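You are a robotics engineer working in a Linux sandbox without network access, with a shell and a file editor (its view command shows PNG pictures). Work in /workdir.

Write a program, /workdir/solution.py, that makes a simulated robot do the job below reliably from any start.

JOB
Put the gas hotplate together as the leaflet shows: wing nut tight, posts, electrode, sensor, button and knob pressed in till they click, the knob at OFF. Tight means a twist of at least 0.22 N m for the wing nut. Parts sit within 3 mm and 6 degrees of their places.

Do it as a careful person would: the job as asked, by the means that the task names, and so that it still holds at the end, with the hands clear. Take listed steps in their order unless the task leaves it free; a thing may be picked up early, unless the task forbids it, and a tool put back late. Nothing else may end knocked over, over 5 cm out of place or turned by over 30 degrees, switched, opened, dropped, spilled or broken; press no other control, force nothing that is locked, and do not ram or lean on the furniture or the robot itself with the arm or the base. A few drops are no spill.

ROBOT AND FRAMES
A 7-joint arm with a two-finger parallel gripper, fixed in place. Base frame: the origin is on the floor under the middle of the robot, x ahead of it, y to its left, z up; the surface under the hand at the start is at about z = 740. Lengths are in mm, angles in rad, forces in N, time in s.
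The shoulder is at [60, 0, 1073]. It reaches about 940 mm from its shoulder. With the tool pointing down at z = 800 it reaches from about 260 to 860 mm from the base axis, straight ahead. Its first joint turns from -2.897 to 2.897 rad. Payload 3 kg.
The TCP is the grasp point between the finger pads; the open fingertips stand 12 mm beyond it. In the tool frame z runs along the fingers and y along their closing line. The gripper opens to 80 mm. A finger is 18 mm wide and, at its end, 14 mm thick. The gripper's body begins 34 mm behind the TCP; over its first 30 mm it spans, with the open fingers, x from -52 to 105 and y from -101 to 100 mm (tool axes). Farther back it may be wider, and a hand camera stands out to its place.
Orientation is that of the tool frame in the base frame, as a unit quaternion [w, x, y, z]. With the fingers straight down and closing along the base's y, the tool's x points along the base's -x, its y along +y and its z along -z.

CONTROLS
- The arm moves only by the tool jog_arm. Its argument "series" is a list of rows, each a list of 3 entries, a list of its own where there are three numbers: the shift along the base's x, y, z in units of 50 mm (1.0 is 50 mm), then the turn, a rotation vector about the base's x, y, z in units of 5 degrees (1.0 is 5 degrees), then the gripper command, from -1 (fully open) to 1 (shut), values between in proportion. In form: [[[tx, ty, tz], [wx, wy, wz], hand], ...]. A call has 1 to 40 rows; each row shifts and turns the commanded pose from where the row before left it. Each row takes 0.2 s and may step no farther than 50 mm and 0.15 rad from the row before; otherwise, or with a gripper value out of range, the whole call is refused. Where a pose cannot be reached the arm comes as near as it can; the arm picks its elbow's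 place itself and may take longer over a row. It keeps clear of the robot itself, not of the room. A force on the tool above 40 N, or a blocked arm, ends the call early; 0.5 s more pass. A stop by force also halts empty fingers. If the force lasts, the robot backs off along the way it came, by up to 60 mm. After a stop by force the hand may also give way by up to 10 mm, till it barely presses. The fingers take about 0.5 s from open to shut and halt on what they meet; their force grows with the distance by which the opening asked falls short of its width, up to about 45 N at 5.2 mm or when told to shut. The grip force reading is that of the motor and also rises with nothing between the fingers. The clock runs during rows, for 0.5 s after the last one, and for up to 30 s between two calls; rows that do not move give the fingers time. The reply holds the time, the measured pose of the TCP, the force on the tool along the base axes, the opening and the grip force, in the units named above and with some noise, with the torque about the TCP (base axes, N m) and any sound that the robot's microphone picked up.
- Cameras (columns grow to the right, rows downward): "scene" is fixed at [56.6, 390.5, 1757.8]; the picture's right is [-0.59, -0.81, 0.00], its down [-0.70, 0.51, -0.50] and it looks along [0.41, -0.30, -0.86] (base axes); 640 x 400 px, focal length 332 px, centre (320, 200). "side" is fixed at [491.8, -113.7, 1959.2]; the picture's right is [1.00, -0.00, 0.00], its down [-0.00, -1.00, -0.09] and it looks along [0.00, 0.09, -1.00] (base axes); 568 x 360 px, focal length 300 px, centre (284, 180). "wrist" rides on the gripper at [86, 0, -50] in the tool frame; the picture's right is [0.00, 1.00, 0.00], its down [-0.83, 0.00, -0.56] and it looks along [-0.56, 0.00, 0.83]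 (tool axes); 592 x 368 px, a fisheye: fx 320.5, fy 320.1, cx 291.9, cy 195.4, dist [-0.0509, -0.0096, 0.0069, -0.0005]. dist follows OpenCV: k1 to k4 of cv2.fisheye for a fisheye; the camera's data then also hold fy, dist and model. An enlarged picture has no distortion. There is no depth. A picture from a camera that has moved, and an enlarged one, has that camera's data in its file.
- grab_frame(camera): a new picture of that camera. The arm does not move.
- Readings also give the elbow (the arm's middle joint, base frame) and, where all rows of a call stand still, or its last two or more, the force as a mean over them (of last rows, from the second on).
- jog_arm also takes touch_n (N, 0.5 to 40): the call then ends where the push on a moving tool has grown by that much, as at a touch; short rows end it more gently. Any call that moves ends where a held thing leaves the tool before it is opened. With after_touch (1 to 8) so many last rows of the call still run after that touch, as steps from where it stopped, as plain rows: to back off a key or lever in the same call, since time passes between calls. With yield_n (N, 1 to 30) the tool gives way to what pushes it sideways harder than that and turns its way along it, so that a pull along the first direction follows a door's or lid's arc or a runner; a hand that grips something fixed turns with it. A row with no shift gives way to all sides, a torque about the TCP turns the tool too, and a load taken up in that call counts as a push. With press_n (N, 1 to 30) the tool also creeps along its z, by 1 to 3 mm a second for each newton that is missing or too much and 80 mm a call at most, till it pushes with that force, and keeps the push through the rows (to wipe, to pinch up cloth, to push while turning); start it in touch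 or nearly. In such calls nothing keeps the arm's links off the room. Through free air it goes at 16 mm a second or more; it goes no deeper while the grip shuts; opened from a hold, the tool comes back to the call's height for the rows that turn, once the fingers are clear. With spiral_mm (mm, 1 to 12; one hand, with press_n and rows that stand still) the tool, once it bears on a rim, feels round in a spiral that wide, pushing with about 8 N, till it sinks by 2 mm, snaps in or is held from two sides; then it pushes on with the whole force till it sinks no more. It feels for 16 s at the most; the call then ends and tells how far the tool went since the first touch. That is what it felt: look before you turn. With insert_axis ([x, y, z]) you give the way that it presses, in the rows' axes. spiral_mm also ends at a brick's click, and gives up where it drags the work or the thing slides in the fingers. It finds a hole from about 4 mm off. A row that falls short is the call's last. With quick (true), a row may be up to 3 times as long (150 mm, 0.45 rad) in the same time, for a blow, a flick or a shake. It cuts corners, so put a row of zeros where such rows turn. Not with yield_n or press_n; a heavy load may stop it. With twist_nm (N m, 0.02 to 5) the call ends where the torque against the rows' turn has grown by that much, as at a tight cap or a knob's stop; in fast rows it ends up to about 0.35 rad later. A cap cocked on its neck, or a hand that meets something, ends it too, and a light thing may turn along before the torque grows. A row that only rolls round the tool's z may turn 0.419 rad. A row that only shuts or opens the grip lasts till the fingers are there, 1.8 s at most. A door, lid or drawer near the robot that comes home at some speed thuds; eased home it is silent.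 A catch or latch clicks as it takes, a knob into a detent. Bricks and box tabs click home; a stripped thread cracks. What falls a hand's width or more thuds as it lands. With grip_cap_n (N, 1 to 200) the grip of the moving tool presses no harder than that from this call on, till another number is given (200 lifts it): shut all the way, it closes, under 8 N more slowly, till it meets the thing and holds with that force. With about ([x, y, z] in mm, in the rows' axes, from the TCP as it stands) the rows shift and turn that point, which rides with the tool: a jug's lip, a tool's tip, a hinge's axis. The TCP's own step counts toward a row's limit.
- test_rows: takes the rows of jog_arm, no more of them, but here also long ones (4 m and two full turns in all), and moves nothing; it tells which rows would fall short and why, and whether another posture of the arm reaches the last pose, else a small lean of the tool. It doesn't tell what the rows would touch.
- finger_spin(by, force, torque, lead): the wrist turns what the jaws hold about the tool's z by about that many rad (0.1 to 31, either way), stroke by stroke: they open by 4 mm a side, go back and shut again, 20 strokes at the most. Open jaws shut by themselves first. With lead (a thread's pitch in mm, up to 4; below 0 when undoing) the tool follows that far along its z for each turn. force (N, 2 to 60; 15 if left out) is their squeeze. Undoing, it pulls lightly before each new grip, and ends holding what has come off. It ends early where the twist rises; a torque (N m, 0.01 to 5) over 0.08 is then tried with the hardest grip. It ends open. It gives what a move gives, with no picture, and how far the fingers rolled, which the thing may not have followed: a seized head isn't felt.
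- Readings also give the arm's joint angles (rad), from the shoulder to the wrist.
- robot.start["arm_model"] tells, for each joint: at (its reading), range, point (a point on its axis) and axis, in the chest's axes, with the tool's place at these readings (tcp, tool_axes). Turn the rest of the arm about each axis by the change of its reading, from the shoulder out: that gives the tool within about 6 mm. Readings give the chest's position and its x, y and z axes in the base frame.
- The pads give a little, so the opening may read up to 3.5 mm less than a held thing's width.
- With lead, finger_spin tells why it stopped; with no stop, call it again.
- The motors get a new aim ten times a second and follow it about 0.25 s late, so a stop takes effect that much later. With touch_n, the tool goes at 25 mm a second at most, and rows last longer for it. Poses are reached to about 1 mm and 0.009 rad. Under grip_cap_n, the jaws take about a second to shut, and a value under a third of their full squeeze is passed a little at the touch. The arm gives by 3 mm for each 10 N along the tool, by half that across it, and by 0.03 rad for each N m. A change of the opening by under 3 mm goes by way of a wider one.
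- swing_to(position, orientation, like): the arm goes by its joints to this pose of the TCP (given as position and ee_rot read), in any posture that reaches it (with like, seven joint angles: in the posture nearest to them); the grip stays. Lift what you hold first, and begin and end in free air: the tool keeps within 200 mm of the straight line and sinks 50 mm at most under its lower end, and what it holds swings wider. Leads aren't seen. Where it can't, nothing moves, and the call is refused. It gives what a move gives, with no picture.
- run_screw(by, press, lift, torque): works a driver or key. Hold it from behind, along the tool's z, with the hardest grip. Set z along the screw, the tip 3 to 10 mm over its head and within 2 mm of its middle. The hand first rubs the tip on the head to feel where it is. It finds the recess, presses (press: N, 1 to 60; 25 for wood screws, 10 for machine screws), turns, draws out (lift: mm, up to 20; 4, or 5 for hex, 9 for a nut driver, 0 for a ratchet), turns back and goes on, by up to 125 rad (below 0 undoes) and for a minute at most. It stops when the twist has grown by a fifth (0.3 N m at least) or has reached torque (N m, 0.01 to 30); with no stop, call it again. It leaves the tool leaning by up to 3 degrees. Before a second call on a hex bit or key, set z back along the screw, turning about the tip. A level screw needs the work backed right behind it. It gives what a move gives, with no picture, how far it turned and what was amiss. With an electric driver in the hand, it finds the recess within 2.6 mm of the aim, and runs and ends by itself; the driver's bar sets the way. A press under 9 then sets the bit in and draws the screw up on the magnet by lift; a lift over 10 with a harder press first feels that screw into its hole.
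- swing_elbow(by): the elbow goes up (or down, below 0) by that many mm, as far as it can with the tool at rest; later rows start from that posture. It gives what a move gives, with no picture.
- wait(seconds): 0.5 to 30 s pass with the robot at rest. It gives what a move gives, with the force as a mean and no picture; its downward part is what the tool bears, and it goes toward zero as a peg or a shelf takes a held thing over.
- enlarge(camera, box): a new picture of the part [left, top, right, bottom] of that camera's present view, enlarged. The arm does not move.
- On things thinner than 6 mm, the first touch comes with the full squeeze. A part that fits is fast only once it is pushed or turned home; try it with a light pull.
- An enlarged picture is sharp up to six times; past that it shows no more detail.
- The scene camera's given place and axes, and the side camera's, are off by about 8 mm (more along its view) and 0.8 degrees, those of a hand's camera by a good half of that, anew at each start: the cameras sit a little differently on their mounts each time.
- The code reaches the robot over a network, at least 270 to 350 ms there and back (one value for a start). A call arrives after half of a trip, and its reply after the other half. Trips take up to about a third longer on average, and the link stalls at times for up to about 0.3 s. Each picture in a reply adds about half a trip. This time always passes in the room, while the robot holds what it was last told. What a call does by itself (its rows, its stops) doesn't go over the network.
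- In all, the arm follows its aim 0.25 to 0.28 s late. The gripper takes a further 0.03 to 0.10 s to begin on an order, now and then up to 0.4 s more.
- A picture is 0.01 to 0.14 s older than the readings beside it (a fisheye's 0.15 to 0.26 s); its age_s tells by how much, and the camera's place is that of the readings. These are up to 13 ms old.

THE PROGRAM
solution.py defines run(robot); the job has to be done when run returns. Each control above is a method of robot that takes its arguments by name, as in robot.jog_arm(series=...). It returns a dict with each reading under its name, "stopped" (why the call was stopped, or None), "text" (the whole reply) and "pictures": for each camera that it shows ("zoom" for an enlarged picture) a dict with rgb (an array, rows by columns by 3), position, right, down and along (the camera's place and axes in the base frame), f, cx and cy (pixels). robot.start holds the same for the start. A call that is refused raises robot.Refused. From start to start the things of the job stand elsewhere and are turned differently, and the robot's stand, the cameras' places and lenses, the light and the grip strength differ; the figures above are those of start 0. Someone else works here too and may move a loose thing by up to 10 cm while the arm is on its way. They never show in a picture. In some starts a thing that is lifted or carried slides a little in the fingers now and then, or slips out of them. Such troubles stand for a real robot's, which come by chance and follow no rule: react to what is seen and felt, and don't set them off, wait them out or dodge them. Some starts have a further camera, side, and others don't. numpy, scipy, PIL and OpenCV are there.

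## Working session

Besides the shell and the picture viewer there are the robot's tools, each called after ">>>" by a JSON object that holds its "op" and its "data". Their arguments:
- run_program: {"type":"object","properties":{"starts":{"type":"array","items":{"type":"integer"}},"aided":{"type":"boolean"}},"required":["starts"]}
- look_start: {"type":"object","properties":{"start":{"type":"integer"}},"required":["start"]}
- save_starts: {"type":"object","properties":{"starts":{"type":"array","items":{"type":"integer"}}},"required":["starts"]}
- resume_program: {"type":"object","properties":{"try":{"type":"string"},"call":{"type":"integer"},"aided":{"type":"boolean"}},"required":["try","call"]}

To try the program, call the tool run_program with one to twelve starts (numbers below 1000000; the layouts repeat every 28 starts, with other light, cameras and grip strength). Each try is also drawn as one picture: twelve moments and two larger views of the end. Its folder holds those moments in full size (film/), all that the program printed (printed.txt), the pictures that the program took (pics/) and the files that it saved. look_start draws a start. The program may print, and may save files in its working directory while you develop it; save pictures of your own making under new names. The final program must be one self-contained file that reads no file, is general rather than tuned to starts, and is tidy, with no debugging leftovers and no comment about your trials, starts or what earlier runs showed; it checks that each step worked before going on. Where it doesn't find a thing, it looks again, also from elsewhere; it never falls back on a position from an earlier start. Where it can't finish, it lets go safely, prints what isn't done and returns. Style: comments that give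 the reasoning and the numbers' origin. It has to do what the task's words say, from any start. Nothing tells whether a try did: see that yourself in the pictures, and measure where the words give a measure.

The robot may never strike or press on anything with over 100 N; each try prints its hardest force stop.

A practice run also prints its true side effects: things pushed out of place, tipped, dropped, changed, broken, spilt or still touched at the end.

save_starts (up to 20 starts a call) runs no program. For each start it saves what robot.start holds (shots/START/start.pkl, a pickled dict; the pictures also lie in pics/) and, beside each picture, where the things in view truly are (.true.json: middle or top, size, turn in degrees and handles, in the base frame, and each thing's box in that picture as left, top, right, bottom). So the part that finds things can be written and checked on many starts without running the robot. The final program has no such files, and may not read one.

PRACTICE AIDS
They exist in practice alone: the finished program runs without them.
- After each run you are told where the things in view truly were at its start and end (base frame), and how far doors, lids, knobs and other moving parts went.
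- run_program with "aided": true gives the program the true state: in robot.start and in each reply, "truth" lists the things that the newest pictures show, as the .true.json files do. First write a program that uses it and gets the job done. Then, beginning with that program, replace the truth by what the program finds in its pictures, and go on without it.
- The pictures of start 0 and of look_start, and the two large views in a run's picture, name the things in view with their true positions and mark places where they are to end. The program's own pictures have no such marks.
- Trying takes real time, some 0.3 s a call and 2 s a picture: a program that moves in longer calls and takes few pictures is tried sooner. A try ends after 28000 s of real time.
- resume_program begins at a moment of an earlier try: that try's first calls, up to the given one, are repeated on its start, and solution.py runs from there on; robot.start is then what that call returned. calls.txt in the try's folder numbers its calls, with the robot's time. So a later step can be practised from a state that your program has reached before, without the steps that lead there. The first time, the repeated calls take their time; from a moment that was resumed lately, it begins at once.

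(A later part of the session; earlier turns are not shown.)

```bash
cd /workdir; cat dev/src/60_parts.py dev/src/65_fallen.py
```

```text
# ---------------------------------------------------------------- the parts
# A part's frame lies on the table under its middle, as the part stands at the start.

class Kind:
    """What a part that stands upright looks like, and the room that it takes."""

    def __init__(self, name, solid, shape, tint, marks, outline=None, details=None, guess_turns=(0,)):
        self.name = name
        self.solid = solid  # points on its surface
        self.shape = shape  # a level outline to search for
        self.tint = tint
        self.marks = marks  # tint, points with more of it, points with less, least contrast, turns to try
        self.outline = outline or (lambda eye: shape)
        self.details = details  # an outline and its tint, which fix the turn exactly
        self.guess_turns = guess_turns
        self.radius = length(solid[:, :2]).max()
        self.middle = np.array([0, 0, shape[0, 2]])

    def guesses(self, view, centre, reach, heading):
        cell = 2.0 if self.radius < 60 else 4.0
        return spot(view, self.shape, self.tint, heading + np.array(self.guess_turns), centre, reach, cell)

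    def refine(self, views, guess, slack=FLAT):
        """The pose near a guess, and a score that is over 0.3 or so if this part is there."""
        pose, support = fit(views, self.outline, guess, slack, tint=self.tint)
        tint, more, less, least, turns = self.marks
        poses = np.array([pose @ turn(Z, yaw) for yaw in turns])
        contrasts = mean_shade(views, carry(poses, more), tint) - mean_shade(views, carry(poses, less), tint)
        contrasts = np.nan_to_num(contrasts)
        pose = poses[contrasts.argmax()]
        if self.details:
            pose, _ = fit(views, lambda eye: self.details[0], pose, (0.3, 0.3, 0.01, 0.01, 0.01, 5),
                          FINE[2 if self.radius > 100 else 3:], self.details[1])
        return pose, support * np.clip(contrasts.max() / least, 0, 1) ** 2


def mean_shade(views, points, tint):
    """The mean tint of each set of points over all views that show them (nan: none does)."""
    shown = [view.colours(points) for view in views]
    count = sum(seen.sum(-1) for _, seen in shown)
    return sum((hues @ tint * seen).sum(-1) for hues, seen in shown) / np.where(count > 0, count, np.nan)


def ring(radius, z, count=12):
    return circle(0, 0, z, radius, count)[:, :3]


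def around(outline, count):
    return np.vstack([placed(turn(Z, 360 / count * k), outline) for k in range(count)])


def block_silhouette(half_length, half_width, height):
    """A block on the table: the foot of each side that faces the eye, the top of the others."""
    def outline(eye):
        top, foot = (rectangle(-half_length, half_length, -half_width, half_width, z, 14) for z in (height, 0))
        facing = np.cross(top[:, 3:], eye - top[:, :3])[:, 2] < 0
        return np.where(facing[:, None], foot, top)
    return outline


def knob_outline(eye):
    """The skirt's edge and the top's, each where it stands out beyond the other."""
    discs = (17.9, 2), (15.1, 21)
    parts = []
    for (radius, z), (other_radius, other_z) in zip(discs, discs[::-1]):
        rim = circle(0, 0, z, radius, 30)
        there = rim[:, :3] + (eye - rim[:, :3]) * (other_z - z) / (eye[2] - z)
        parts.append(rim[length(there[:, :2]) > other_radius + 0.5])
    return np.vstack(parts)


HUB_HOLES = around(circle(21, 0, 27.5, 5, 8), 6)
HUB = Kind("hub", column(29.5, 0, 28), circle(0, 0, 27.5, 29, 40), GREY,
           (-BRIGHT, around(circle(21, 0, 27.5, 2, 4), 6)[:, :3], ring(21, 27.5, 6), 0.25, range(0, 60, 3)),
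           details=(np.vstack([HUB_HOLES, polygon([(*polar(11.5, 30 + 60 * k), 27.5) for k in range(6)], 4)]), None))
COVER = Kind("cover", column(29, 0, 11), circle(0, 0, 10.3, 28.6, 40), GREY,
             (DARK, ring(18, 11), ring(42, 0), 0.25, [0]), details=(circle(0, 0, 10.6, 5.3, 12), None))
NUT_OUTLINE = around(np.vstack([circle(0, 0, 8, 9, 8, 30, 150), segment((11, -2, 15), (18, -2, 15), 4),
                                segment((18, 2, 15), (11, 2, 15), 4)]), 2)
NUT = Kind("wing nut", np.vstack([column(9, 0, 10), shell((-20, -2, 5), (20, 2, 19), 1.4)]),
           circle(0, 0, 8, 9.5, 24), BRASS,
           (BRASS, around(segment((12, 0, 15), (18, 0, 15), 4), 2)[:, :3], ring(17, 5), 0.2, range(0, 180, 3)),
           details=(np.vstack([NUT_OUTLINE, circle(0, 0, 10, 4.2, 12)]), None))
BUTTON = Kind("button", column(9, 0, 16), circle(0, 0, 10, 10, 24), RED,
              (RED, ring(4, 16), ring(22, 0), 0.35, [0]), lambda eye: silhouette(eye, 9, 0, 15.5))
KNOB = Kind("knob", np.vstack([column(18, 0, 5), column(15, 0, 22)]), circle(0, 0, 18, 16, 30), DARK,
            (BRIGHT, segment((4, 0, 22), (12, 0, 22), 5)[:, :3], ring(8, 22), 0.4, range(0, 360, 2)),
            knob_outline, (rectangle(1.5, 13.5, -1.2, 1.2, 22.2, 6), BRIGHT))
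# Pegs stand 12 or 14 mm deep in their rack, whose top is 22 mm above the table.
POST = Kind("post", column(8, 10, 86), circle(0, 0, 85, 6, 20), GREY,
            (GREY, ring(2.5, 86, 6), ring(20, 22), 0.2, [0]), lambda eye: silhouette(eye, 7.6, 60, 83, False),
            (circle(0, 0, 86, 5, 16), None))
ELECTRODE = Kind("electrode", np.vstack([column(6.3, 8, 54), column(1.5, 54, 63)]),
                 circle(0, 0, 45, 6.5, 20), STEEL, (STEEL, ring(3.5, 48, 6), ring(20, 22), 0.4, [0]),
                 lambda eye: silhouette(eye, 6.3, 22, 51))
SENSOR = Kind("sensor", np.vstack([column(5.7, 8, 50), column(2, 50, 64)]),
              circle(0, 0, 40, 6, 20), RED, (RED, ring(4, 40, 6), ring(20, 22), 0.15, [0]),
              lambda eye: silhouette(eye, 5.7, 22, 45))
PEGS = (POST, ELECTRODE, SENSOR)
RACK_PLACES = ((SENSOR, -90), (ELECTRODE, -45), (POST, 0), (POST, 45), (POST, 90))
RACK = Kind("rack", shell((-116, -25, 21), (116, 25, 22), 1.4), rectangle(-116, 116, -26, 26, 17, 30), WARM,
            (GREY, np.array([(-45, 0, 45), (0, 0, 85), (45, 0, 85), (90, 0, 85)]),
             np.array([(-90, 0, 38), (-110, 0, 22), (-70, 0, 22)]), 0.35, (0, 180)),
            block_silhouette(115, 25, 22), guess_turns=range(0, 180, 4))
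RAILS = [((-133, y - 5, 21), (133, y + 5, 22)) for y in (-40.4, 18)]
TRAY = Kind("tray", np.vstack([shell(*box, 1.4) for box in RAILS + [((-137, -60, 7), (137, 60, 8))]]),
            rectangle(-137, 137, -60, 60, 7, 30), WARM,
            (BRIGHT, np.vstack([shell((-120, y, 22), (120, y, 22), 10) for y in (-40.4, 18)]),
             np.vstack([shell((-120, y, 8), (120, y, 8), 10) for y in (-50, -30, 8, 28)]), 0.08, (0, 180)),
            block_silhouette(136.5, 59.5, 8), guess_turns=range(0, 180, 4))
PLATE_TOP, PLATE_SEAT = 14.0, 92.0  # its thickness, and how far it is raised when on the posts
HANDLES = around(rectangle(151.5, 207.5, -12.4, 12.4, 20, 6), 2)
PLATE = Kind("plate", np.vstack([column(140.5, 13, PLATE_TOP)] + [
                 shell((x - 34, -12, 23), (x + 34, 12, 24), 1.4) for x in (-174, 174)]),
             circle(0, 0, 10, 140.2, 120), DARK,
             (WARM, around(rectangle(158, 202, -10, 10, 22), 2)[:, :3],
              around(rectangle(158, 214, -19, 19, 10), 2)[:, :3], 0.1, range(180)),
             details=(HANDLES, WARM))
# The leaflet leans back from its foot: an A3 sheet, 0.56 mm back for each mm up.
SHEET = np.array([(0, 214, 0), (0, -214, 0), (146, -214, 260), (146, 214, 260)], float)
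LEAFLET = Kind("leaflet", shell((0, -216, 0), (298, 216, 0), 1.4) @ [[0.49, 0, 0.87], [0, 1, 0], [0, 0, 1]],
               np.vstack([segment((30, 214, 2), (0, 214, 2), 20), segment((0, 214, 2), (0, -214, 2), 80),
                          segment((0, -214, 2), (30, -214, 2), 20)]), GREY,
               (BRIGHT, shell((5, -200, 9), (5, 200, 9), 20), shell((-20, -200, 0), (-20, 200, 0), 20), 0.3, [0]),
               lambda eye: polygon(SHEET * [0.6, 1, 0.6], 24)[np.r_[:48, 72:96]], guess_turns=range(-40, 41, 2))


class Arm:
    """A burner arm. Its frame is at the bar's middle: x runs away from the spigot, z to the ports."""
    name = "burner arm"
    HALF = np.array([49.0, 7.0, 6.0])
    SPIGOT = move(-42.5, 0, -6) @ turn(X, 180)
    spigot = carry(SPIGOT, column(4, 0, 11))
    solid = np.vstack([shell(-HALF, HALF, 1.4), spigot])
    radius, middle = 50.0, np.zeros(3)
    PORTS = np.vstack([circle(x, y, 5.7, 0.95, 4) for x in np.linspace(-26, 42, 12) for y in (-2.25, 2.25)])

    @staticmethod
    def uppermost(pose):
        """The roll about x (0, 90, 180 or 270) that takes z to the face that looks up."""
        return round(np.degrees(np.arctan2(-pose[2, 1], pose[2, 2])) / 90) % 4 * 90

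    @staticmethod
    def half_height(roll):
        return 7.0 if roll % 180 else 6.0

    def levelled(self, pose):
        """The pose rolled till its uppermost face is level across, as level fingers will hold it."""
        top = pose @ turn(X, self.uppermost(pose))
        return pose @ turn(X, -np.degrees(np.arctan2(top[2, 1], top[2, 2])))

    def fit_face(self, views, pose, slack, sigmas=(8, 6, 4, 2.5, 1.5, 1, 0.7)):
        """The sides mirror the table, so only the top stands out; its sheen ends 2.3 mm down the edges."""
        roll = self.uppermost(pose)
        high = self.half_height(roll)
        face = placed(turn(X, roll), rectangle(-48.5, 48.5, high - 12.9, 12.9 - high, high - 2.3, 12))
        return fit(views, lambda eye: face, pose, slack, sigmas, STEEL)

    def fit_ports(self, views, pose):
        return fit(views, lambda eye: self.PORTS, pose, (2, 2, 3, 5, 3, 2), (3, 2, 1.5, 1, 0.7, 0.7), -BRIGHT)

    def lies_at(self, views, pose):
        """Do an arm's ports show just there?"""
        found, support = self.fit_ports(views, pose)
        shift, spin = difference(found, pose)
        return support > 0.4 and length(shift) < 2.5 and length(spin) < 5

    def guesses(self, view, centre, reach, heading):
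        """An arm's top may be 12 to 34 mm above the table: the guesses slide along the line of sight."""
        shape = rectangle(-48, 48, -6, 6, 18, 40)[np.r_[:40, 40:80:2, 80:120, 120:160:2]]
        found = []
        for score, pose in spot(view, shape, STEEL, heading + np.arange(0, 180, 5), centre, reach):
            top = carry(pose, (0, 0, 18))
            sight = (view.pose[:3, 3] - top) / (view.pose[2, 3] - top[2])
            found += [(score, upright(*(top + sight * (z - 18) - 4 * Z), yaw_of(pose))) for z in (12, 29)]
        return found

    def refine(self, views, guess):
        """Fits the top face, then tells by the ports or the spigot which way round the arm lies."""
        pose, support = self.fit_face(views, guess, (9, 9, 9, 0.01, 12, 12))
        roll = self.uppermost(pose)
        top = self.levelled(pose) @ turn(X, roll) @ move(z=self.half_height(roll))
        inside, outside = (carry(top, [(x, side * y, -2) for x in range(-40, 41, 10) for side in (-1, 1)])
                           for y in (3, 14))
        contrast = mean_shade(views, inside, STEEL) - mean_shade(views, outside, STEEL)
        support *= np.clip(np.nan_to_num(contrast) / 0.07, 0, 1) * max(view.colours(inside)[1].mean() for view in views)
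        ends = [top, top @ turn(Z, 180)]
        pose, ports = max((self.fit_ports(views, end @ move(z=-6)) for end in ends), key=lambda f: f[1])
        if ports > 0.45:
            return self.levelled(pose), support
        ways = [end @ move(z=-self.half_height(roll)) @ turn(X, -roll) for end in ends for roll in (90, 180, 270)]
        ways += [way @ move(-9) for way in ways[1::3]]  # a spigot on top may have passed for the bar's end
        pose = max(ways, key=lambda way: self.brass(views, way))
        pose = self.fit_face(views, pose, (3, 1, 1, 0.01, 1, 1), (3, 2, 1, 0.7))[0]
        # A rail of the tray has much the same outline, but neither ports nor brass.
        return pose, support * np.clip(0.4 + self.brass(views, pose) / 0.15, 0.4, 1)

    def brass(self, views, pose):
        """How clearly brass shows where the spigot should."""
        spots = carry(self.SPIGOT, np.vstack([ring(1.5, z, 3) for z in (3, 6, 9)]))
        signs = []
        for view in views:
            shown = spots[~behind_box(carry(inverse(pose), view.pose[:3, 3]), spots, -self.HALF, self.HALF)]
            if len(shown):
                here, beside = (mean_shade([view], carry(pose, shown + shift), BRASS) for shift in (0, 14 * X))
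                signs.append(np.nan_to_num(here - beside))
        return np.mean(signs or [0])


ARM = Arm()


# ---------------------------------------------------------------- parts that have fallen

def lathe(*profile):
    """A round piece, from pairs of a radius and a height."""
    return np.array([ring(radius, z, 20) for radius, z in profile])


def slab(x0, x1, half_width, z0, z1):
    return np.array([[(x, y, z) for y in (-half_width, half_width) for z in (z0, z1)] for x in (x0, x1)], float)


def contour(pieces, eye):
    """The outline that convex pieces show together, as seen from the eye."""
    ahead = unit(pieces[0].mean(0) - eye)
    right = unit(np.cross(ahead, (0.3, 0.5, 0.81)))

    def flat(points):
        return np.float32(1000 * (points - eye) @ np.c_[right, np.cross(right, ahead)] / ((points - eye) @ ahead)[:, None])

    hulls = [piece[cv2.convexHull(flat(piece), returnPoints=False)[:, 0]] for piece in pieces]
    rows = []
    for hull in hulls:
        sides = np.roll(hull, -1, 0) - hull
        spans = length(flat(hull + sides) - flat(hull))
        ends = np.cumsum(spans)
        along = np.arange(2, ends[-1], 2500 / length(hull[0] - eye))  # a point every 2.5 mm
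        k = np.searchsorted(ends, along)
        points = hull[k] + (1 - (ends[k] - along) / spans[k])[:, None] * sides[k]
        others = [flat(other) for other in hulls if other is not hull]
        outside = [all(cv2.pointPolygonTest(other, pixel, True) < -1.5 for other in others)
                   for pixel in flat(points).tolist()]
        rows.append(np.hstack([points, unit(sides[k])])[outside])
    return np.vstack(rows)


class Body:
    """A part as a few convex pieces, for finding it in any attitude and on any ground."""

    def __init__(self, pieces, core, thickness, tints, rests, width, holds=(16,), spin=0, bore=False):
        self.core = np.array(core, float)  # points deep inside, which show its colour from every side
        self.middle = self.core.mean(0)
        self.pieces = [piece.reshape(-1, 3) for piece in pieces]
        ribs = [np.linspace(piece[0], piece[-1], 7)[1:-1, ::len(piece[0]) // 4] for piece in pieces]
        self.skin = np.vstack([piece[::1 + len(piece) // 30] for piece in self.pieces]
                              + [rib.reshape(-1, 3) for rib in ribs])
        self.thickness = thickness
        self.tints = tints  # a second one is for dark ground, where it stands out in another way than on wood
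        self.rests = rests  # the tilts at which it lies on level ground
        self.width, self.holds = width, holds  # the width read when it is held across its axis, and where along that
        self.spin = spin  # how it is turned about its axis when it lies
        self.bore = bore  # its ends are alike, but for a hole in the underside

    def likeness(self, views, centre, tint):
        """A function that rates sets of points by how much a thing of this size and tint stands out there."""
        maps = []
        for view in views:
            size = self.thickness * view.lens["f"] / length(centre - view.pose[:3, 3])
            shown = np.float32(view.open)
            inner, outer = (cv2.GaussianBlur(view.hues @ tint * shown, (0, 0), share * size)
                            / (cv2.GaussianBlur(shown, (0, 0), share * size) + 1e-3) for share in (0.4, 1.6))
            maps.append(np.tanh((inner - outer) * shown / 0.25))

        def rate(points):
            batches = np.array_split(points, len(points) // 30000 + 1)
            values = np.array([np.concatenate([view.sample(image, view.project(batch)) for batch in batches])
                               for view, image in zip(views, maps)])
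            return (values.mean(0) + values.min(0)).mean(1) / 2
        return rate

    def dropped(self, ground, states):
        """Poses for rows of x, y, yaw and tilt, each let down till it touches the ground."""
        poses = np.tile(np.eye(4), (len(states), 1, 1))
        angles = np.c_[states[:, 2:], np.full(len(states), self.spin)]
        poses[:, :3, :3] = Rotation.from_euler("ZYZ", angles, True).as_matrix()
        poses[:, :2, 3] = states[:, :2] - (poses[:, :3, :3] @ self.middle)[:, :2]
        skin = carry(poses, self.skin)
        poses[:, 2, 3] = (ground.under(skin) - skin[..., 2]).max(1)
        return poses

    def likely_states(self, rate, ground, places):
        """Random states at the likeliest places, improved step by step; the best few that differ.

        Each way of resting is searched by itself, and so are all other tilts: colour alone hardly tells them apart.
        """
        def score(states):
            return rate(carry(self.dropped(ground, states), self.core))

        places = places[np.argsort((places[:, 2] < ground.under(places)) - rate(places[:, None]))[:3000], :2]
        count, likely = 6 * len(places), []
        for rest in (*self.rests, None):
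            tilts = np.random.uniform(0, 90, count) if rest is None else np.full(count, rest)
            states = np.c_[np.repeat(places, 6, 0), np.random.rand(count) * 360, tilts]
            states = states[np.argsort(-score(states))[:200]]
            for spread in np.geomspace(1, 0.15, 20):
                noise = np.random.normal(0, spread, (7, *states.shape)) * (5, 5, 15, 10 * (rest is None))
                noise[0] = 0
                scores = score((states + noise).reshape(-1, 4)).reshape(7, -1)
                states = states + noise[scores.argmax(0), np.arange(len(states))]
            states = states[np.argsort(-scores.max(0))]
            axes, picks = self.dropped(ground, states)[:, :3, 2], []
            for k, state in enumerate(states):
                if all(length(state[:2] - states[j, :2]) > 12 or axes[k] @ axes[j] < 0.8 for j in picks):
                    picks.append(k)
            likely += list(states[picks[:5]])
            if rest in (90, None) and self.thickness < 20:  # the core does not tell the ends apart
                likely += list(states[picks[:4]] * (1, 1, 1, -1) + (0, 0, 180, 180))
        return np.array(likely)

    def settle(self, views, guess, slack, tint):
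        """Fits the outline from a guess. Any long edge matches one flank, so the worse flank counts most."""
        frame = move(*carry(guess, self.middle))
        pieces = [carry(inverse(frame) @ guess, piece) for piece in self.pieces]
        sigmas = np.geomspace(5 + self.thickness / 8, 0.7, 6 + int(self.thickness / 25))
        fitted, support = fit(views, partial(contour, pieces), frame, slack, sigmas, tint)
        along = guess[:3, :3] @ (self.core[-1] - self.core[0])

        def flank(side, eye):
            rows = contour(pieces, eye)
            return rows[side * rows[:, 3:] @ along > 0]

        worse = min(fit(views, partial(flank, side), fitted, [0.01] * 6, [1], tint)[1] for side in (1, -1))
        return fitted @ inverse(frame) @ guess, (support + 2 * worse) / 3

    def right_way_up(self, views, pose):
        """The pose or its reverse: whichever has the underside where a dark hole shows."""
        def darkness(pose):
            facing = [view for view in views if unit(carry(inverse(pose), view.pose[:3, 3]))[2] < -0.1]
            if not facing:
                return 0.15  # a hole gives 0.3 or more, a closed end next to nothing
            return mean_shade(facing, carry(pose, ring(7, 0)), BRIGHT) - mean_shade(facing, carry(pose, ring(2, 0)), BRIGHT)

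        return max(pose, pose @ move(*2 * self.middle) @ turn(X, 180), key=darkness)

    def find(self, views, ground, dark, centre, reach, seats):
        """Scores and poses near centre, the best first; it may also have dropped into one of the seats.

        dark holds the middles of the drum and the plate, where the second tint is tried as well.
        """
        places = np.random.uniform((*centre[:2] - reach, TABLE + 4), (*centre[:2] + reach, TABLE + 110), (200000, 3))
        found = []
        for tint, zone in zip(self.tints, (places, places[length(places[:, None, :2] - dark).min(1) < 125])):
            if len(zone) < 3000:
                break
            rate = self.likeness(views, centre, tint)
            states = self.likely_states(rate, ground, zone)
            guesses = [(pose, 1.0, (6, 6, 0.2, 0.3, 0.3, 15)) if tilt in self.rests
                       else (pose, 0.8, (6, 6, 3, 6, 6, 15))
                       for pose, tilt in zip(self.dropped(ground, states), states[:, 3])]
            guesses += [(move(z=up) @ seat, 1.15, (2, 2, 3, 3, 3, 15)) for seat in seats for up in (1, 7)
                        if length((carry(seat, self.middle) - centre)[:2]) < reach]
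            for guess, prior, slack in guesses:
                pose, support = self.settle(views, guess, slack, tint)
                pose = self.right_way_up(views, pose) if self.bore else pose
                found.append((prior * support * np.clip(rate(carry(pose, self.core)[None])[0] / 0.3, 0, 1), pose))
        return sorted(found, key=lambda f: -f[0])


BODIES = {
    POST: Body([lathe((4, 10), (4, 22)), lathe((7.8, 22), (7.8, 79), (5, 86))],
               np.linspace(26 * Z, 82 * Z, 10), 7.8, (STEEL, 2 * BRIGHT), (90,), 15.6, (65, 50)),
    ELECTRODE: Body([lathe((3, 8), (3, 22)), lathe((6.3, 22), (6.3, 51), (3.5, 54)), lathe((1.2, 54), (1.2, 63))],
                    np.linspace(25 * Z, 51 * Z, 8), 6.3, [GREY / 2 + BRIGHT], (90,), 12.0, (48, 40)),
    SENSOR: Body([lathe((2.3, 8), (2.3, 22)), lathe((5.7, 22), (5.7, 44), (3, 47))],
                 np.linspace(24 * Z, 44 * Z, 8), 5.7, [RED], (90,), 10.8, (43, 37)),
    BUTTON: Body([lathe((9, 0), (9, 15.5))], ring(4, 7.75, 6), 9, [RED], (0, 90, 180), 18.0, bore=True),
    KNOB: Body([lathe((18, 0), (18, 6)), lathe((16, 6), (16, 19), (15, 21.5))], ring(9, 10, 8), 17, (DARK, GREY),
               (0, 95, 180), 35.8),
    NUT: Body([lathe((9, 0), (9, 10)), slab(8, 19.5, 2, 4, 18), slab(-19.5, -8, 2, 4, 18)],
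              [(side * x, y * side, z) for side in (1, -1) for x, y, z in ((16, 0, 13), (12, 0, 9), (6, 0, 5), (0, 6, 5))],
              5, [BRASS], (0, 90, 129), 38.0, spin=90),
    HUB: Body([lathe((29.3, 0), (29.3, 27.5))], ring(17, 14, 10), 25, (DARK, GREY), (0, 90), 58.3),
    COVER: Body([lathe((28.8, 0), (28.8, 10.5))], ring(17, 6, 10), 25, (DARK, GREY), (0,), 57.3),
    ARM: Body([slab(-48.5, 48.5, 6.5, -5.5, 5.5)], np.linspace(-44 * X, 44 * X, 12), 7, (STEEL, 2 * BRIGHT), (0, 90), 12.4),
    PLATE: Body([lathe((133, 0), (140, 6), (140, 14)), slab(140, 207, 12, 6, 24), slab(-207, -140, 12, 6, 24)],
                ring(105, 14, 16), 100, [DARK], (0,), 22.0)}
```

```bash
cd /workdir; cat dev/src/40_vision.py dev/src/50_drum.py; cat dev/build.sh dev/dbg.py dev/late.py dev/fault.py
```

```text
# ---------------------------------------------------------------- pictures and outline fitting

class View:
    """One wrist picture, with the camera's pose corrected for how it sits on its mount."""

    def __init__(self, picture, mount, hand):
        # Beyond about twice the camera's own scale, an enlargement only makes edges softer.
        scale = min(1, np.ceil(640 / picture["f"] * 16) / 16)
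        self.lens = {key: value * scale if key in ("f", "cx", "cy") else value for key, value in picture.items()}
        self.rgb = cv2.resize(np.asarray(picture["rgb"]), None, fx=scale, fy=scale, interpolation=cv2.INTER_AREA)
        # The square root evens out contrast between dark and bright parts.
        self.tone = cv2.GaussianBlur(16 * np.sqrt(self.rgb.astype(np.float32) + 8), (0, 0), 0.7)
        logs = np.log(cv2.GaussianBlur(self.rgb.astype(np.float32), (0, 0), 0.9) + 4)
        # Coolness, brightness and redness; ratios of colours are the same in light and in shadow.
        self.hues = logs @ np.float32([[-1, 0, 1], [0, 1, 0], [1, -1, 0]]).T
        u, _, vt = np.linalg.svd(np.array([picture["right"], picture["down"], picture["along"]]).T)
        self.nominal = move(*picture["position"])
        self.nominal[:3, :3] = u @ vt
        self.pose = self.nominal @ mount
        self.tool = hand.pose
        self.open = np.zeros(self.rgb.shape[:2], np.uint8)
        self.open[3:-3, 3:-3] = 1
        for finger in np.split(finger_points(hand.width - 2) * [1.15, 1.03, 1], 2):
            self.hide(carry(hand.pose, finger))

    def hide(self, points):
        """Marks what these points enclose in the picture as not to be trusted."""
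        hull = cv2.convexHull(np.rint(np.clip(self.project(points), -3000, 3000)).astype(np.int32))
        cv2.fillConvexPoly(self.open, hull, 0)

    def project(self, points):
        x, y, z = np.moveaxis((points - self.pose[:3, 3]) @ self.pose[:3, :3], -1, 0)
        lens = self.lens
        if "dist" in lens:
            radius = np.hypot(x, y) + 1e-9
            angle = np.minimum(np.arctan2(radius, z), 1.5)
            scale = angle * np.polyval([*lens["dist"][::-1], 1], angle ** 2) / radius
        else:
            scale = 1 / np.maximum(z, 1e-3)
        return np.stack([lens["cx"] - 0.5 + lens["f"] * scale * x,
                         lens["cy"] - 0.5 + lens.get("fy", lens["f"]) * scale * y], -1)

    def sample(self, image, pixels):
        flat = np.clip(pixels, -9, 2000).astype(np.float32).reshape(-1, pixels.shape[-2], 2)
        found = cv2.remap(image, flat, None, cv2.INTER_LINEAR, borderMode=cv2.BORDER_REPLICATE)
        return found.reshape(pixels.shape[:-1] + image.shape[2:])

    def colours(self, points):
        """Coolness, brightness and redness at these points, and which of them are in view."""
        pixels = self.project(points)
        return self.sample(self.hues, pixels), self.sample(self.open, pixels) > 0

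    def edges(self, points, tangents, reach, tint):
        """Edges across an outline: its pixels and normals, and each edge's offset and weight.

        With a tint (weights for the hues), only edges with more of that on their left count.
        """
        pixels = self.project(points)
        along = unit(self.project(points + 0.3 * tangents) - pixels)
        normals = along[:, ::-1] * [-1, 1]
        steps = np.arange(-reach - 1, reach + 1.01, 0.5)
        across = pixels[:, None] + steps[:, None] * normals[:, None]
        image = self.tone if tint is None else self.hues
        profile = sum(self.sample(image, across + k * along[:, None]) for k in (-1.2, 0, 1.2)) / 3
        fall = profile[:, :-2] - profile[:, 2:]
        slope = length(fall) if tint is None else np.maximum(300 * fall @ tint, 0)
        before, here, after = slope[:, :-2], slope[:, 1:-1], slope[:, 2:]
        peak = (here > before) & (here >= after)
        offsets = steps[2:-2] + peak * 0.25 * (before - after) / np.minimum(before - 2 * here + after, -1e-6)
        # Slopes under 12 levels a pixel are mostly grain of the wood or of the picture.
        weights = peak * here ** 2 / (here ** 2 + 12 ** 2) * np.sqrt(here / 30)
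        seen = self.sample(self.open, pixels) > 0
        return pixels[seen], normals[seen], offsets[seen], weights[seen], seen


# Tints: what sets a thing off from the wooden table.
STEEL, DARK, GREY, WARM, BRASS, RED, BRIGHT = np.float32(
    [(1, 0.3, 0), (1, -0.3, 0), (1, 0, 0), (-1, 0, 0), (-0.7, 0.1, -0.6), (0, 0, 0.7), (0, 0.7, 0)])


def circle(x, y, z, radius, count=24, first=0.0, last=360.0):
    """An outline: rows of a point and its tangent."""
    angles = np.radians(first + (np.arange(count) + 0.5) / count * (last - first))
    cos, sin, zero = np.cos(angles), np.sin(angles), 0 * angles
    return np.stack([x + radius * cos, y + radius * sin, z + zero, -sin, cos, zero], 1)


def segment(start, end, count=8):
    start, end = np.asarray(start, float), np.asarray(end, float)
    share = (np.arange(count)[:, None] + 0.5) / count
    return np.hstack([start + share * (end - start), np.tile(unit(end - start), (count, 1))])


def polygon(corners, count=8):
    return np.vstack([segment(a, b, count) for a, b in zip(corners, np.roll(corners, -1, 0))])


def rectangle(x0, x1, y0, y1, z, count=8):
    return polygon([(x0, y0, z), (x1, y0, z), (x1, y1, z), (x0, y1, z)], count)


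def silhouette(eye, radius, low, high, foot=True):
    """An upright cylinder as seen from the eye, anticlockwise: its two flanks and its ends."""
    bearing, distance = np.degrees(np.arctan2(eye[1], eye[0])), np.hypot(eye[0], eye[1])
    half = np.degrees(np.arccos(min(radius / distance, 1)))
    near, far = (bearing - half, bearing + half), (bearing + half, bearing + 360 - half)
    parts = [circle(0, 0, high, radius, 12, *(far if eye[2] > high else near[::-1]))]
    if distance > 1.5 * radius and distance > 0.1 * eye[2]:
        left, right = (polar(radius, side) for side in near)
        parts += [segment((*right, low), (*right, high)), segment((*left, high), (*left, low))]
        if foot:
            parts.append(circle(0, 0, low, radius, 8, *(near if eye[2] > low else far[::-1])))
    return np.vstack(parts)


def placed(pose, outline):
    return np.hstack([carry(pose, outline[:, :3]), outline[:, 3:] @ pose[:3, :3].T])


def behind_box(eye, points, low, high):
    """Which points does a box hide from the eye?"""
    with np.errstate(divide="ignore", invalid="ignore"):
        hits = (np.array([low, high])[:, None] - points) / (eye - points)
    return np.maximum(hits.min(0).max(1), 0) < np.minimum(hits.max(0).min(1), 1)


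FLAT = (30, 30, 0.01, 0.01, 0.01, 20)  # how far a thing lying on a known level may differ from the guess
FINE = (6, 4, 2.5, 1.5, 1, 0.7)


def fit(views, outline, pose, slack=FLAT, sigmas=FINE, tint=None, mount=None):
    """Moves a pose until its outline lies on edges in all views.

    outline(eye) gives the edges that can be seen from there, in the thing's own frame.
    Each point is drawn to the edges within about sigma pixels, with sigma shrinking.
    Returns the pose and the share of the outline that found an edge; with a mount
    given, that is adjusted as well and returned third.
    """
    spread = np.r_[slack, (8, 8, 8, 1, 1, 1)][:6 if mount is None else 12]
    total, support = np.zeros(len(spread)), 0.0
    for sigma in sigmas:
        rows = []
        for view in views:
            points, tangents = np.hsplit(placed(pose, outline(carry(inverse(pose), view.pose[:3, 3]))), 2)
            pixels, normals, offsets, weights, seen = view.edges(points, tangents, np.ceil(2.5 * sigma + 1), tint)
            points = points[seen]
            pull = np.stack([((view.project(points + 0.1 * axis) - pixels) * normals).sum(1) * 10
                             for axis in (X, Y, Z)], 1)
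            frames = [(pose, 1)] + ([] if mount is None else [(view.pose, -1)])
            jac = [sign * part @ frame[:3, :3] for frame, sign in frames
                   for part in (pull, np.radians(np.cross(points - frame[:3, 3], pull)))]
            rows.append((np.hstack(jac), offsets, weights))
        jac, offsets, weights = (np.concatenate(part) for part in zip(*rows))
        if len(jac) < 8:
            support = 0.0
            break
        change = np.zeros(len(spread))
        for _ in range(6):
            near = weights * np.exp(-0.5 * ((offsets - (jac @ change)[:, None]) / sigma) ** 2)
            mass = near.sum(1)
            target, trust = (near * offsets).sum(1) / (mass + 1e-9), mass / (mass + 0.15)
            normal = (jac.T * trust) @ jac / sigma ** 2 + np.diag(spread ** -2.0)
            change = np.linalg.solve(normal, (jac.T * trust) @ target / sigma ** 2 - total / spread ** 2)
        total, support, pose = total + change, trust.mean(), pose @ twist(change)
        if mount is not None:
            mount = mount @ twist(change[6:])
            for view in views:
                view.pose = view.nominal @ mount
    return (pose, support) if mount is None else (pose, support, mount)


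def spot(view, shape, tint, yaws, centre, reach, cell=2.0, least=0.33):
    """Poses near centre where a level outline lies on edges of its tint, the best first.

    The picture is redrawn as if seen from straight above, at the outline's height, and the
    outline is laid on it everywhere, at each of the yaws.
    """
    steps = np.arange(-reach, reach + cell, cell)
    x, y = np.meshgrid(centre[0] + steps, centre[1] + steps)
    hues, seen = view.colours(np.stack([x, y, np.full(x.shape, TABLE + shape[0, 2])], -1))
    shade = cv2.GaussianBlur(hues @ tint, (0, 0), 0.9)
    slopes = np.array([cv2.Sobel(shade, -1, 1, 0), cv2.Sobel(shade, -1, 0, 1)]) / 8
    slopes *= ndimage.binary_erosion(seen, iterations=2) / np.hypot(np.hypot(*slopes), 0.03)
    scores = []
    for yaw in yaws:
        rows = placed(turn(Z, yaw), shape)
        index = np.rint(rows[:, :2] / cell).astype(int)
        half = np.abs(index).max(0)
        score = 0
        for slope, inward in zip(slopes, (-rows[:, 4], rows[:, 3])):
            kernel = np.zeros(2 * half[::-1] + 1, np.float32)
            np.add.at(kernel, tuple((index + half).T[::-1]), inward / len(rows))
            score = score + cv2.filter2D(slope, -1, kernel, borderType=cv2.BORDER_CONSTANT)
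        scores.append(score)
    best, which = np.max(scores, 0), np.argmax(scores, 0)
    peaks = np.nonzero((best >= ndimage.maximum_filter(best, int(24 / cell))) & (best > least))
    found = [(best[k], upright(x[k], y[k], TABLE, yaws[which[k]])) for k in zip(*peaks)]
    return sorted(found, key=lambda f: -f[0])


# The wrist camera in the tool frame, from the task's figures.
CAMERA = move(86, 0, -50) @ turn(Y, -34.15) @ turn(Z, 90)


class Eye:
    """Takes wrist pictures from chosen sides."""

    def __init__(self, hand):
        self.hand = hand
        self.mount = np.eye(4)

    def picture(self, target=None, radius=None):
        """The whole picture, or an enlarged one that holds a ball of that radius round the target."""
        robot = self.hand.robot
        if target is None:
            return View(robot.grab_frame(camera="wrist")["pictures"]["wrist"], self.mount, self.hand)
        lens = robot.start["pictures"]["wrist"]
        x, y, z = carry(inverse(self.hand.pose @ CAMERA @ self.mount), target)
        scale = lens["f"] * np.arctan2(np.hypot(x, y), z) / (np.hypot(x, y) + 1e-9)
        height, width = lens["rgb"].shape[:2]
        half = int(np.clip(lens["f"] * np.arctan2(radius, length(np.array([x, y, z]))), 50, height // 2 - 1))
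        u = int(np.clip(lens["cx"] + scale * x, half, width - half))
        v = int(np.clip(lens["cy"] + scale * y, half, height - half))
        reply = robot.enlarge(camera="wrist", box=[u - half, v - half, u + half, v + half])
        return View(reply["pictures"]["zoom"], self.mount, self.hand)

    def aim(self, world, target, distance, sides, yaws=range(0, 360, 20), blind=False):
        """Points the camera at the target from the first of these sides that is easy and has a free view.

        A side is a bearing and a tilt off the vertical. Returns the one taken.
        """
        best = None
        for rank, (bearing, tilt) in enumerate(sides):
            frame = move(*target) @ turn((*polar(1, bearing + 90), 0), tilt)
            if not (blind or world.clears(carry(frame, np.outer(np.arange(30, distance, 4), Z)), 4, 0)):
                continue
            back = move(*(-CAMERA[:3, 3] - distance * CAMERA[:3, 2]))
            poses = np.array([frame @ pointing_down(yaw, 34.15) @ back for yaw in yaws])
            q, cost = self.hand.kin.postures(poses)
            cost += 0.5 * length(q - self.hand.q) + rank
            for k in np.argsort(cost):
                if cost[k] < (best[0] if best else np.inf) and self.hand.path_is_free(world, q[k], q[k]):
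                    best = cost[k], poses[k], q[k], (bearing, tilt)
            if best and best[0] < rank + 2.5:
                break
        if not best:
            raise Trouble("the camera cannot be brought there")
        self.hand.travel(world, best[1], best[2])
        return best[3]


# ---------------------------------------------------------------- the drum
# Sizes of all parts were measured in close-ups. The drum's frame stands on the table under
# its stud, with x pointing away from the control box; heights count from the table.

WHITE_SOCKET, COPPER_SOCKET = polar(72, 180), polar(72, -60)
POST_SOCKETS = [polar(118, bearing) for bearing in (0, -120, 120)]
ARM_BEARINGS = (30, -30, 90, -90, 150, -150)
SPARK_STEM, VALVE_SHAFT = (-172.5, -34.0), (-172.5, 25.0)
RIM = circle(0, 0, 77, 133.5, 72)
PANEL = rectangle(-211.5, -142.2, -61.5, 61.5, 59.2, 12)


def drum_outline(eye):
    """Rim, control panel and the mouths of those sockets that the wall does not hide."""
    parts = [circle(*WHITE_SOCKET, 40.4, 9, 16), circle(*WHITE_SOCKET, 39.9, 3.5, 10),
             circle(*COPPER_SOCKET, 40.4, 9, 16), circle(*COPPER_SOCKET, 39.9, 2.5, 10)]
    for socket in POST_SOCKETS:
        parts += [circle(*socket, 34, 11, 16), circle(*socket, 33.5, 4.1, 10)]
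    inside = np.vstack(parts + [PANEL])
    at_rim = inside[:, :3] + (eye - inside[:, :3]) * (77 - inside[:, 2:3]) / (eye[2] - inside[:, 2:3])
    visible = (length(at_rim[:, :2]) < 133) == (length(inside[:, :2]) < 133)
    return np.vstack([inside[visible], RIM[::2]])


def spot_drum(view):
    """The drum in a wide picture: a rim-sized ring with a white panel beside it; or None."""
    panel = shell((-203, -53, 59), (-150, 53, 59), 12)
    found = []
    for _, guess in spot(view, circle(0, 0, 77, 133.5, 200), GREY, [0], (600, 0), 800, 2.5, 0.15)[:6]:
        poses = np.array([guess @ turn(Z, yaw) for yaw in range(0, 360, 2)])
        hues, seen = view.colours(carry(poses, panel))
        whiteness = ndimage.gaussian_filter1d((hues @ [1, 1, 0] * seen).mean(1), 1.5, mode="wrap")
        found.append(fit([view], drum_outline, poses[whiteness.argmax()], sigmas=(3, 2, 1.5, 1, 0.7)))
    pose, support = max(found, key=lambda f: f[1], default=(None, 0))
    return pose if support > 0.4 else None


def column(radius, low, high, inner=0.0):
    """Points on an upright cylinder, or on a tube."""
    points = shell((-radius, -radius, low), (radius, radius, high), 1.4)
    points[:, :2] *= np.minimum(1, radius / (length(points[:, :2]) + 1e-9))[:, None]
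    return points[length(points[:, :2]) >= inner]


# Wall, floor, stud, control box, gas nipple, saddles, sockets and stems.
DRUM_SOLID = np.vstack(
    [column(136, 78, 78, 132), column(133, 23, 23), column(5, 88, 88),
     shell((-212, -62, 60), (-130, 62, 60), 1.4), shell((-172, -86, 45), (-158, -60, 45), 1.4)]
    + [carry(turn(Z, bearing), shell((94, -13, 66), (108, 13, 66), 1.4)) for bearing in ARM_BEARINGS]
    + [column(10, 42, 42) + (*socket, 0) for socket in (WHITE_SOCKET, COPPER_SOCKET)]
    + [column(11, 36, 36) + (*socket, 0) for socket in POST_SOCKETS]
    + [column(5, 73, 73) + (*stem, 0) for stem in (SPARK_STEM, VALVE_SHAFT)])
# The rim and the panel's edges, which shine like steel bars.
DRUM_EDGES = [np.vstack([circle(0, 0, 77, radius, 2, first, first + 20)[:, :3] for radius in (131, 137)])
              for first in range(0, 360, 10)] + [shell((-214, -64, 59), (-138, 64, 61), 200)]
DRUM_HULLS = (np.vstack([circle(0, 0, z, 137, 40)[:, :3] for z in (10, 79)]),
              shell((-214, -64, 15), (-130, 64, 61), 200), shell((-174, -90, 28), (-156, -60, 47), 200))


#!/bin/bash
cd /workdir; cat dev/src/*.py $@ > solution.py; python3 -m pyflakes solution.py 2>/dev/null; python3 -c "import ast;ast.parse(open('solution.py').read())"


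# ---- dev instrumentation
import time as _time, traceback as _tb, pickle as _pk
np.set_printoptions(precision=1,suppress=True,linewidth=220)
_S=dict(calls=0,t=0,truth=[],aided=False,views=[])
_T0=_time.time()
class _Over(BaseException): pass
def _wrap(cls,name,after=None,before=None):
    old=getattr(cls,name)
    def new(self,*a,**k):
        if before: before(self,*a,**k)
        r=old(self,*a,**k)
        if after: after(self,r,*a,**k)
        return r
    setattr(cls,name,new)
def _p(*a): print('   [%d %.0fs]'%(_S['calls'],_S['t']),*a)
class _Robot:
    def __init__(s,r): s._r=r; s.start=r.start; s.Refused=r.Refused; _S['aided']='truth' in r.start
    def __getattr__(s,n):
        f=getattr(s._r,n)
        def g(**k):
            r=f(**k); _S['calls']+=1
            if _S['calls']>_S.get('budget',900) or _time.time()-_T0>_S.get('wall',2100): raise _Over()
            _S['t']=r.get('time_s',_S['t'])
            _S['tq']=r.get('wrist_torque',_S.get('tq'))
            if 'truth' in r: _S['truth']=r['truth']
            for l in r['text'].split('\n'):
                if l.startswith('heard') : _p(l)
            if r['stopped'] and 'touch_n' not in k: _p(n,'STOPPED',r['stopped'])
            if n=='finger_spin' or 'spiral_mm' in k: _p(n,[l for l in r['text'].split('\n') if not l.startswith(('joint','elbow','chest','ee_rot','time'))])
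            return r
        return g
_NAMES={'hub':'hub','cover':'cover','wing nut':'wing nut','button':'spark button','knob':'knob','post':'post','electrode':'electrode','sensor':'sensor','burner arm':'burner arm','plate':'crepe'}
def _true(kind,pose):
    if not _S['aided'] or kind.name not in _NAMES: return ''
    c=carry(pose,(0,0,-5.5) if kind is ARM else (0,0,(kind.solid[:,2].min()*(kind in PEGS)+kind.solid[:,2].max())/2))
    T=[t for t in _S['truth'] if _NAMES[kind.name] in t['name']]
    if not T: return 'no truth'
    t=min(T,key=lambda t:length(np.array(t['centre'])-c))
    return 'true-est %s yaw %s/%.0f tilt %s/%.0f'%(np.array(t['centre'])-c,t['yaw'],yaw_of(pose),t['tilt'],tilt_of(pose))
def _loc(S,p): return carry(inverse(S.drum),p.centre).round()
_wrap(Scene,'calibrate',lambda s,r:_p('drum',s.drum[:3,3],'%.2f'%yaw_of(s.drum),'mount',s.eye.mount[:3,3],difference(s.eye.mount,np.eye(4))[1],'table',carry(inverse(s.drum),s.table[:3,3])))
_wrap(Scene,'take_stock',lambda s,r,v:_p('stock',' '.join('%s%s'%(p.kind.name[-4:],_loc(s,p)[:2].astype(int)) for p in s.parts if not p.fitted)))
_wrap(Scene,'locate',lambda s,p,*a,**k:(p.kind is not PLATE or len(s.all(POST))==sum(q.fitted for q in s.all(POST))) and _p('located',p.kind.name,_loc(s,p),('roll %d flat %s'%(ARM.uppermost(p.pose),p.flat)) if p.kind is ARM else '',_true(p.kind,p.pose)))
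_wrap(Scene,'search',lambda s,r,k,v,w,c=None,reach=0,**kw:(c is not None and (not r or reach>50)) and _p('search',k.name,reach,len(r)))
_wrap(Scene,'check_drum',lambda s,r:_p('drum',s.drum[:3,3],'%.2f'%yaw_of(s.drum)))
_wrap(Mover,'lower',lambda s,r,g,f,**k:(k.get('step')!=5 or r>1.5) and _p('lower %.1f N gap %.1f'%(f,r),s.hand.force,'w',s.hand.width))
def _g(s,part,T,w): _p('grasp',part.kind.name,'cost %.1f tilt %.0f open %.0f'%(T.cost,180-tilt_of(T.pose),T.opening),'askew' if T.askew else '')
_wrap(Mover,'grasp',lambda s,r,*a:_p('held w',s.hand.width),_g)
def _f(s,goal,part,*a):
    if _S['aided']:
        s.hand.robot.grab_frame(camera='wrist'); _p('in hand',_true(part.kind,s.hand.pose@inverse(s.grip)),'w',s.hand.width)
_wrap(Mover,'fetch',_f)
_wrap(Assembly,'plan_arm',lambda s,r,a:_p('plan',r[0]))
_run=run
def run(robot):
    t0=_time.process_time()
    try: _run(_Robot(robot))
    except _Over: print('!!! OVER BUDGET')
    except Exception: print(_tb.format_exc()[-1500:])
    import resource; _p('end cpu %.0f mem %d'%(_time.process_time()-t0,resource.getrusage(0).ru_maxrss/1000))
def _wp(s):
    r=s.hand.robot.grab_frame(camera='wrist'); f=s.hand.force
    if _S['aided']:
        r=s.hand.robot.grab_frame(camera='scene'); _p('plate',_true(PLATE,s.hand.pose@inverse(s.mover.grip)),f,_S.get('tq'),'w',s.hand.width,[(t['centre'],t['yaw'],t['tilt']) for t in r['truth'] if 'drum' in t['name']])
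Assembly.watch_plate=_wp
_wrap(Scene,'check_plate',lambda s,r,p:_p('check plate',difference(r,p.pose),_true(PLATE,p.pose)))
_ach=achieve
def achieve(job,name,step):
    _S['budget']=min(_S['calls']+_S.get('per step',320),1300)
    try: ok=_ach(job,name,step)
    except Exception:
        print(_tb.format_exc()[-900:]); ok=False
        job.mover.held=None; job.hand.release(60); job.hand.rise(60)
    if not ok: print('!!! GAVE UP',name)
    return ok

_wrap(Assembly,'fit_nut',lambda s,r:_p('travel %.1f'%s.dbg_nut))
_wrap(Mover,'feel_for_hole',lambda s,r,*a:_p('spiral gap %.1f'%r))
def _rec(s):
    if s.held is not None and s.hand.load is None:
        D=inverse(s.scene.drum); _p('DROP',s.held.kind.name,'hand',carry(D,s.hand.pose[:3,3]).round(),'from',carry(D,s.origin[0][:3,3]).round())
        if _S['aided']:
            T=[]
            for c in ('scene','wrist'):
                T+=[(tuple(carry(D,t['centre']).round()),t['tilt']) for t in s.hand.robot.grab_frame(camera=c)['truth'] if _NAMES[s.held.kind.name] in t['name']]
            known=[carry(D,p.centre) for p in s.scene.all(s.held.kind)]
            _p('  now',[(np.array(c),t) for c,t in set(T) if all(length((k-c)[:2])>10 for k in known)])
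_wrap(Mover,'recover',None,_rec)
import builtins as _b, collections as _c
_LOG=[]
def print(*a):
    _LOG.append(' '.join(str(x) for x in a)); open('log.txt','a').write(_LOG[-1]+'\n')
_run2=run
def run(robot):
    open('log.txt','w').close()
    _run2(robot)
    _b.print([l for l in _LOG if l.startswith(('!!!','Not done'))], 'drops',sum('DROP' in l for l in _LOG),'troubles',sum(not l.startswith((' ','!','T')) and not l.endswith('done') for l in _LOG),_LOG[-1])
import zlib as _z
def _hunted(s,r,views,ground,drum,centre,reach,seats):
    kind=[k for k in BODIES if BODIES[k] is s][0]; J=_S['job']; T=[]
    if _S['aided']: T=[t for t in J.hand.robot.grab_frame(camera='wrist')['truth'] if _NAMES[kind.name] in t['name']]; _S['truth']=T
    _S['hunts']=_S.get('hunts',0)+1
    if _S['hunts']<60: open('hunt%02d.pkl'%_S['hunts'],'wb').write(_z.compress(_pk.dumps(dict(kind=kind.name,views=[dict(lens={k:x for k,x in v.lens.items() if k!='rgb'},rgb=v.rgb,pose=v.pose,open=v.open) for v in views],ground=ground.heights,dark=drum,centre=centre,reach=reach,seats=list(seats),truth=T,drum=J.scene.drum)),1))
    _p('find',_S['hunts'],kind.name,reach,len(views),'%.2f'%r[0][0],carry(inverse(J.scene.drum),carry(r[0][1],s.middle)).round(),_true(kind,r[0][1]))
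_wrap(Body,'find',_hunted)
_wrap(Assembly,'look_round',None,lambda s:_S.update(job=s))
_wrap(Assembly,'set_upright',None,lambda s,p:_p('set upright',p.kind.name,'tilt %.0f'%tilt_of(p.pose)))
_wrap(Scene,'still_there',lambda s,r,p:r or _p('doubt',_true(p.kind,p.pose)))
_wrap(Mover,'drag',None,lambda s,p,d:d and _p('drag',p.kind.name,'cost %.1f tilt %.0f'%(d.cost,180-tilt_of(d.pose)),d.shift@s.scene.drum[:3,:3]))
def _pic(s,v,*a,**k): _S['view']=v
_wrap(Eye,'picture',_pic)
def _dumpst(s,r,p):
    v=_S['view']
    if p.kind is ARM or not r: open('still%04d.pkl'%_S['calls'],'wb').write(_z.compress(_pk.dumps(dict(kind=p.kind.name,ok=r,pose=p.pose,views=[dict(lens={k:x for k,x in v.lens.items() if k!='rgb'},rgb=v.rgb,pose=v.pose,open=v.open)])),1))
_wrap(Scene,'still_there',_dumpst)
_wrap(Hand,'rise',lambda s,r,h,**k:h==-1.8 and _p('press',s.force))
_wrap(Scene,'measure',lambda s,r,p:p.kind is PLATE and not s.homes.get('seen') and (s.homes.update(seen=1),_p('plate at',_true(PLATE,p.pose))))

_ls=leaflet_steps
def leaflet_steps(job): return [s for s in _ls(job) if not s[0].startswith(('burner','cover','wing'))]

# ---- practice only: lets parts go on purpose, to exercise the recovery
import random as _r
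_F=dict(armed=None,n=0,seen=set(),step='')
_P={'burner arm':.25,'plate':.7,'post':.3,'hub':.4,'button':.7,'knob':.7}
def _letgo(hand,direction):
    rows=[[(direction*12/50).tolist(),[0,0,0],1-min(hand.width+14,80)/40]]*2+[[[0,0,0],[0,0,0],1-min(hand.width+14,80)/40]]*2+[[[0,0,0],[0,0,0],1]]*4
    _F['armed']=None; _F['n']+=1; _p('INJECT'); hand.note(hand.robot.jog_arm(series=rows)); hand.aim=hand.pose
def _arm(s,r,part,T,w):
    first=_F['step'] not in _F['seen']; seat=part.kind is not ARM or length((T.target[:3,3]-s.scene.drum[:3,3])[:2])<100
    _F['armed']=None
    if first and (seat or _r.random()<.2) and _F['n']<5:
        _F['seen'].add(_F['step'])
        if _r.random()<_P.get(part.kind.name,.45): _F['armed']=_r.randint(2,11) if part.kind is PLATE else _r.uniform(.15,1.1)
_wrap(Mover,'grasp',_arm)
_sw=Hand.swing
def _swing(s,goal,q):
    u=_F['armed']
    if isinstance(u,float) and s.load is not None:
        _F['armed']=None; u=min(u,1); part=s.q+u*(q-s.q); p=s.kin.forward(part[None])[0][0]; d=unit((goal-s.pose)[:3,3]*[1,1,0])*(u<1)
        _sw(s,p,part); _letgo(s,d)
    _sw(s,goal,q)
Hand.swing=_swing
def _wp2(s):
    if isinstance(_F['armed'],int):
        _F['armed']-=1
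        if _F['armed']==0: _letgo(s.hand,0*X)
Assembly.watch_plate=_wp2
_ach2=achieve
def achieve(job,name,step):
    _F['step']=name+str(_S['calls']); return _ach2(job,name,step)
```

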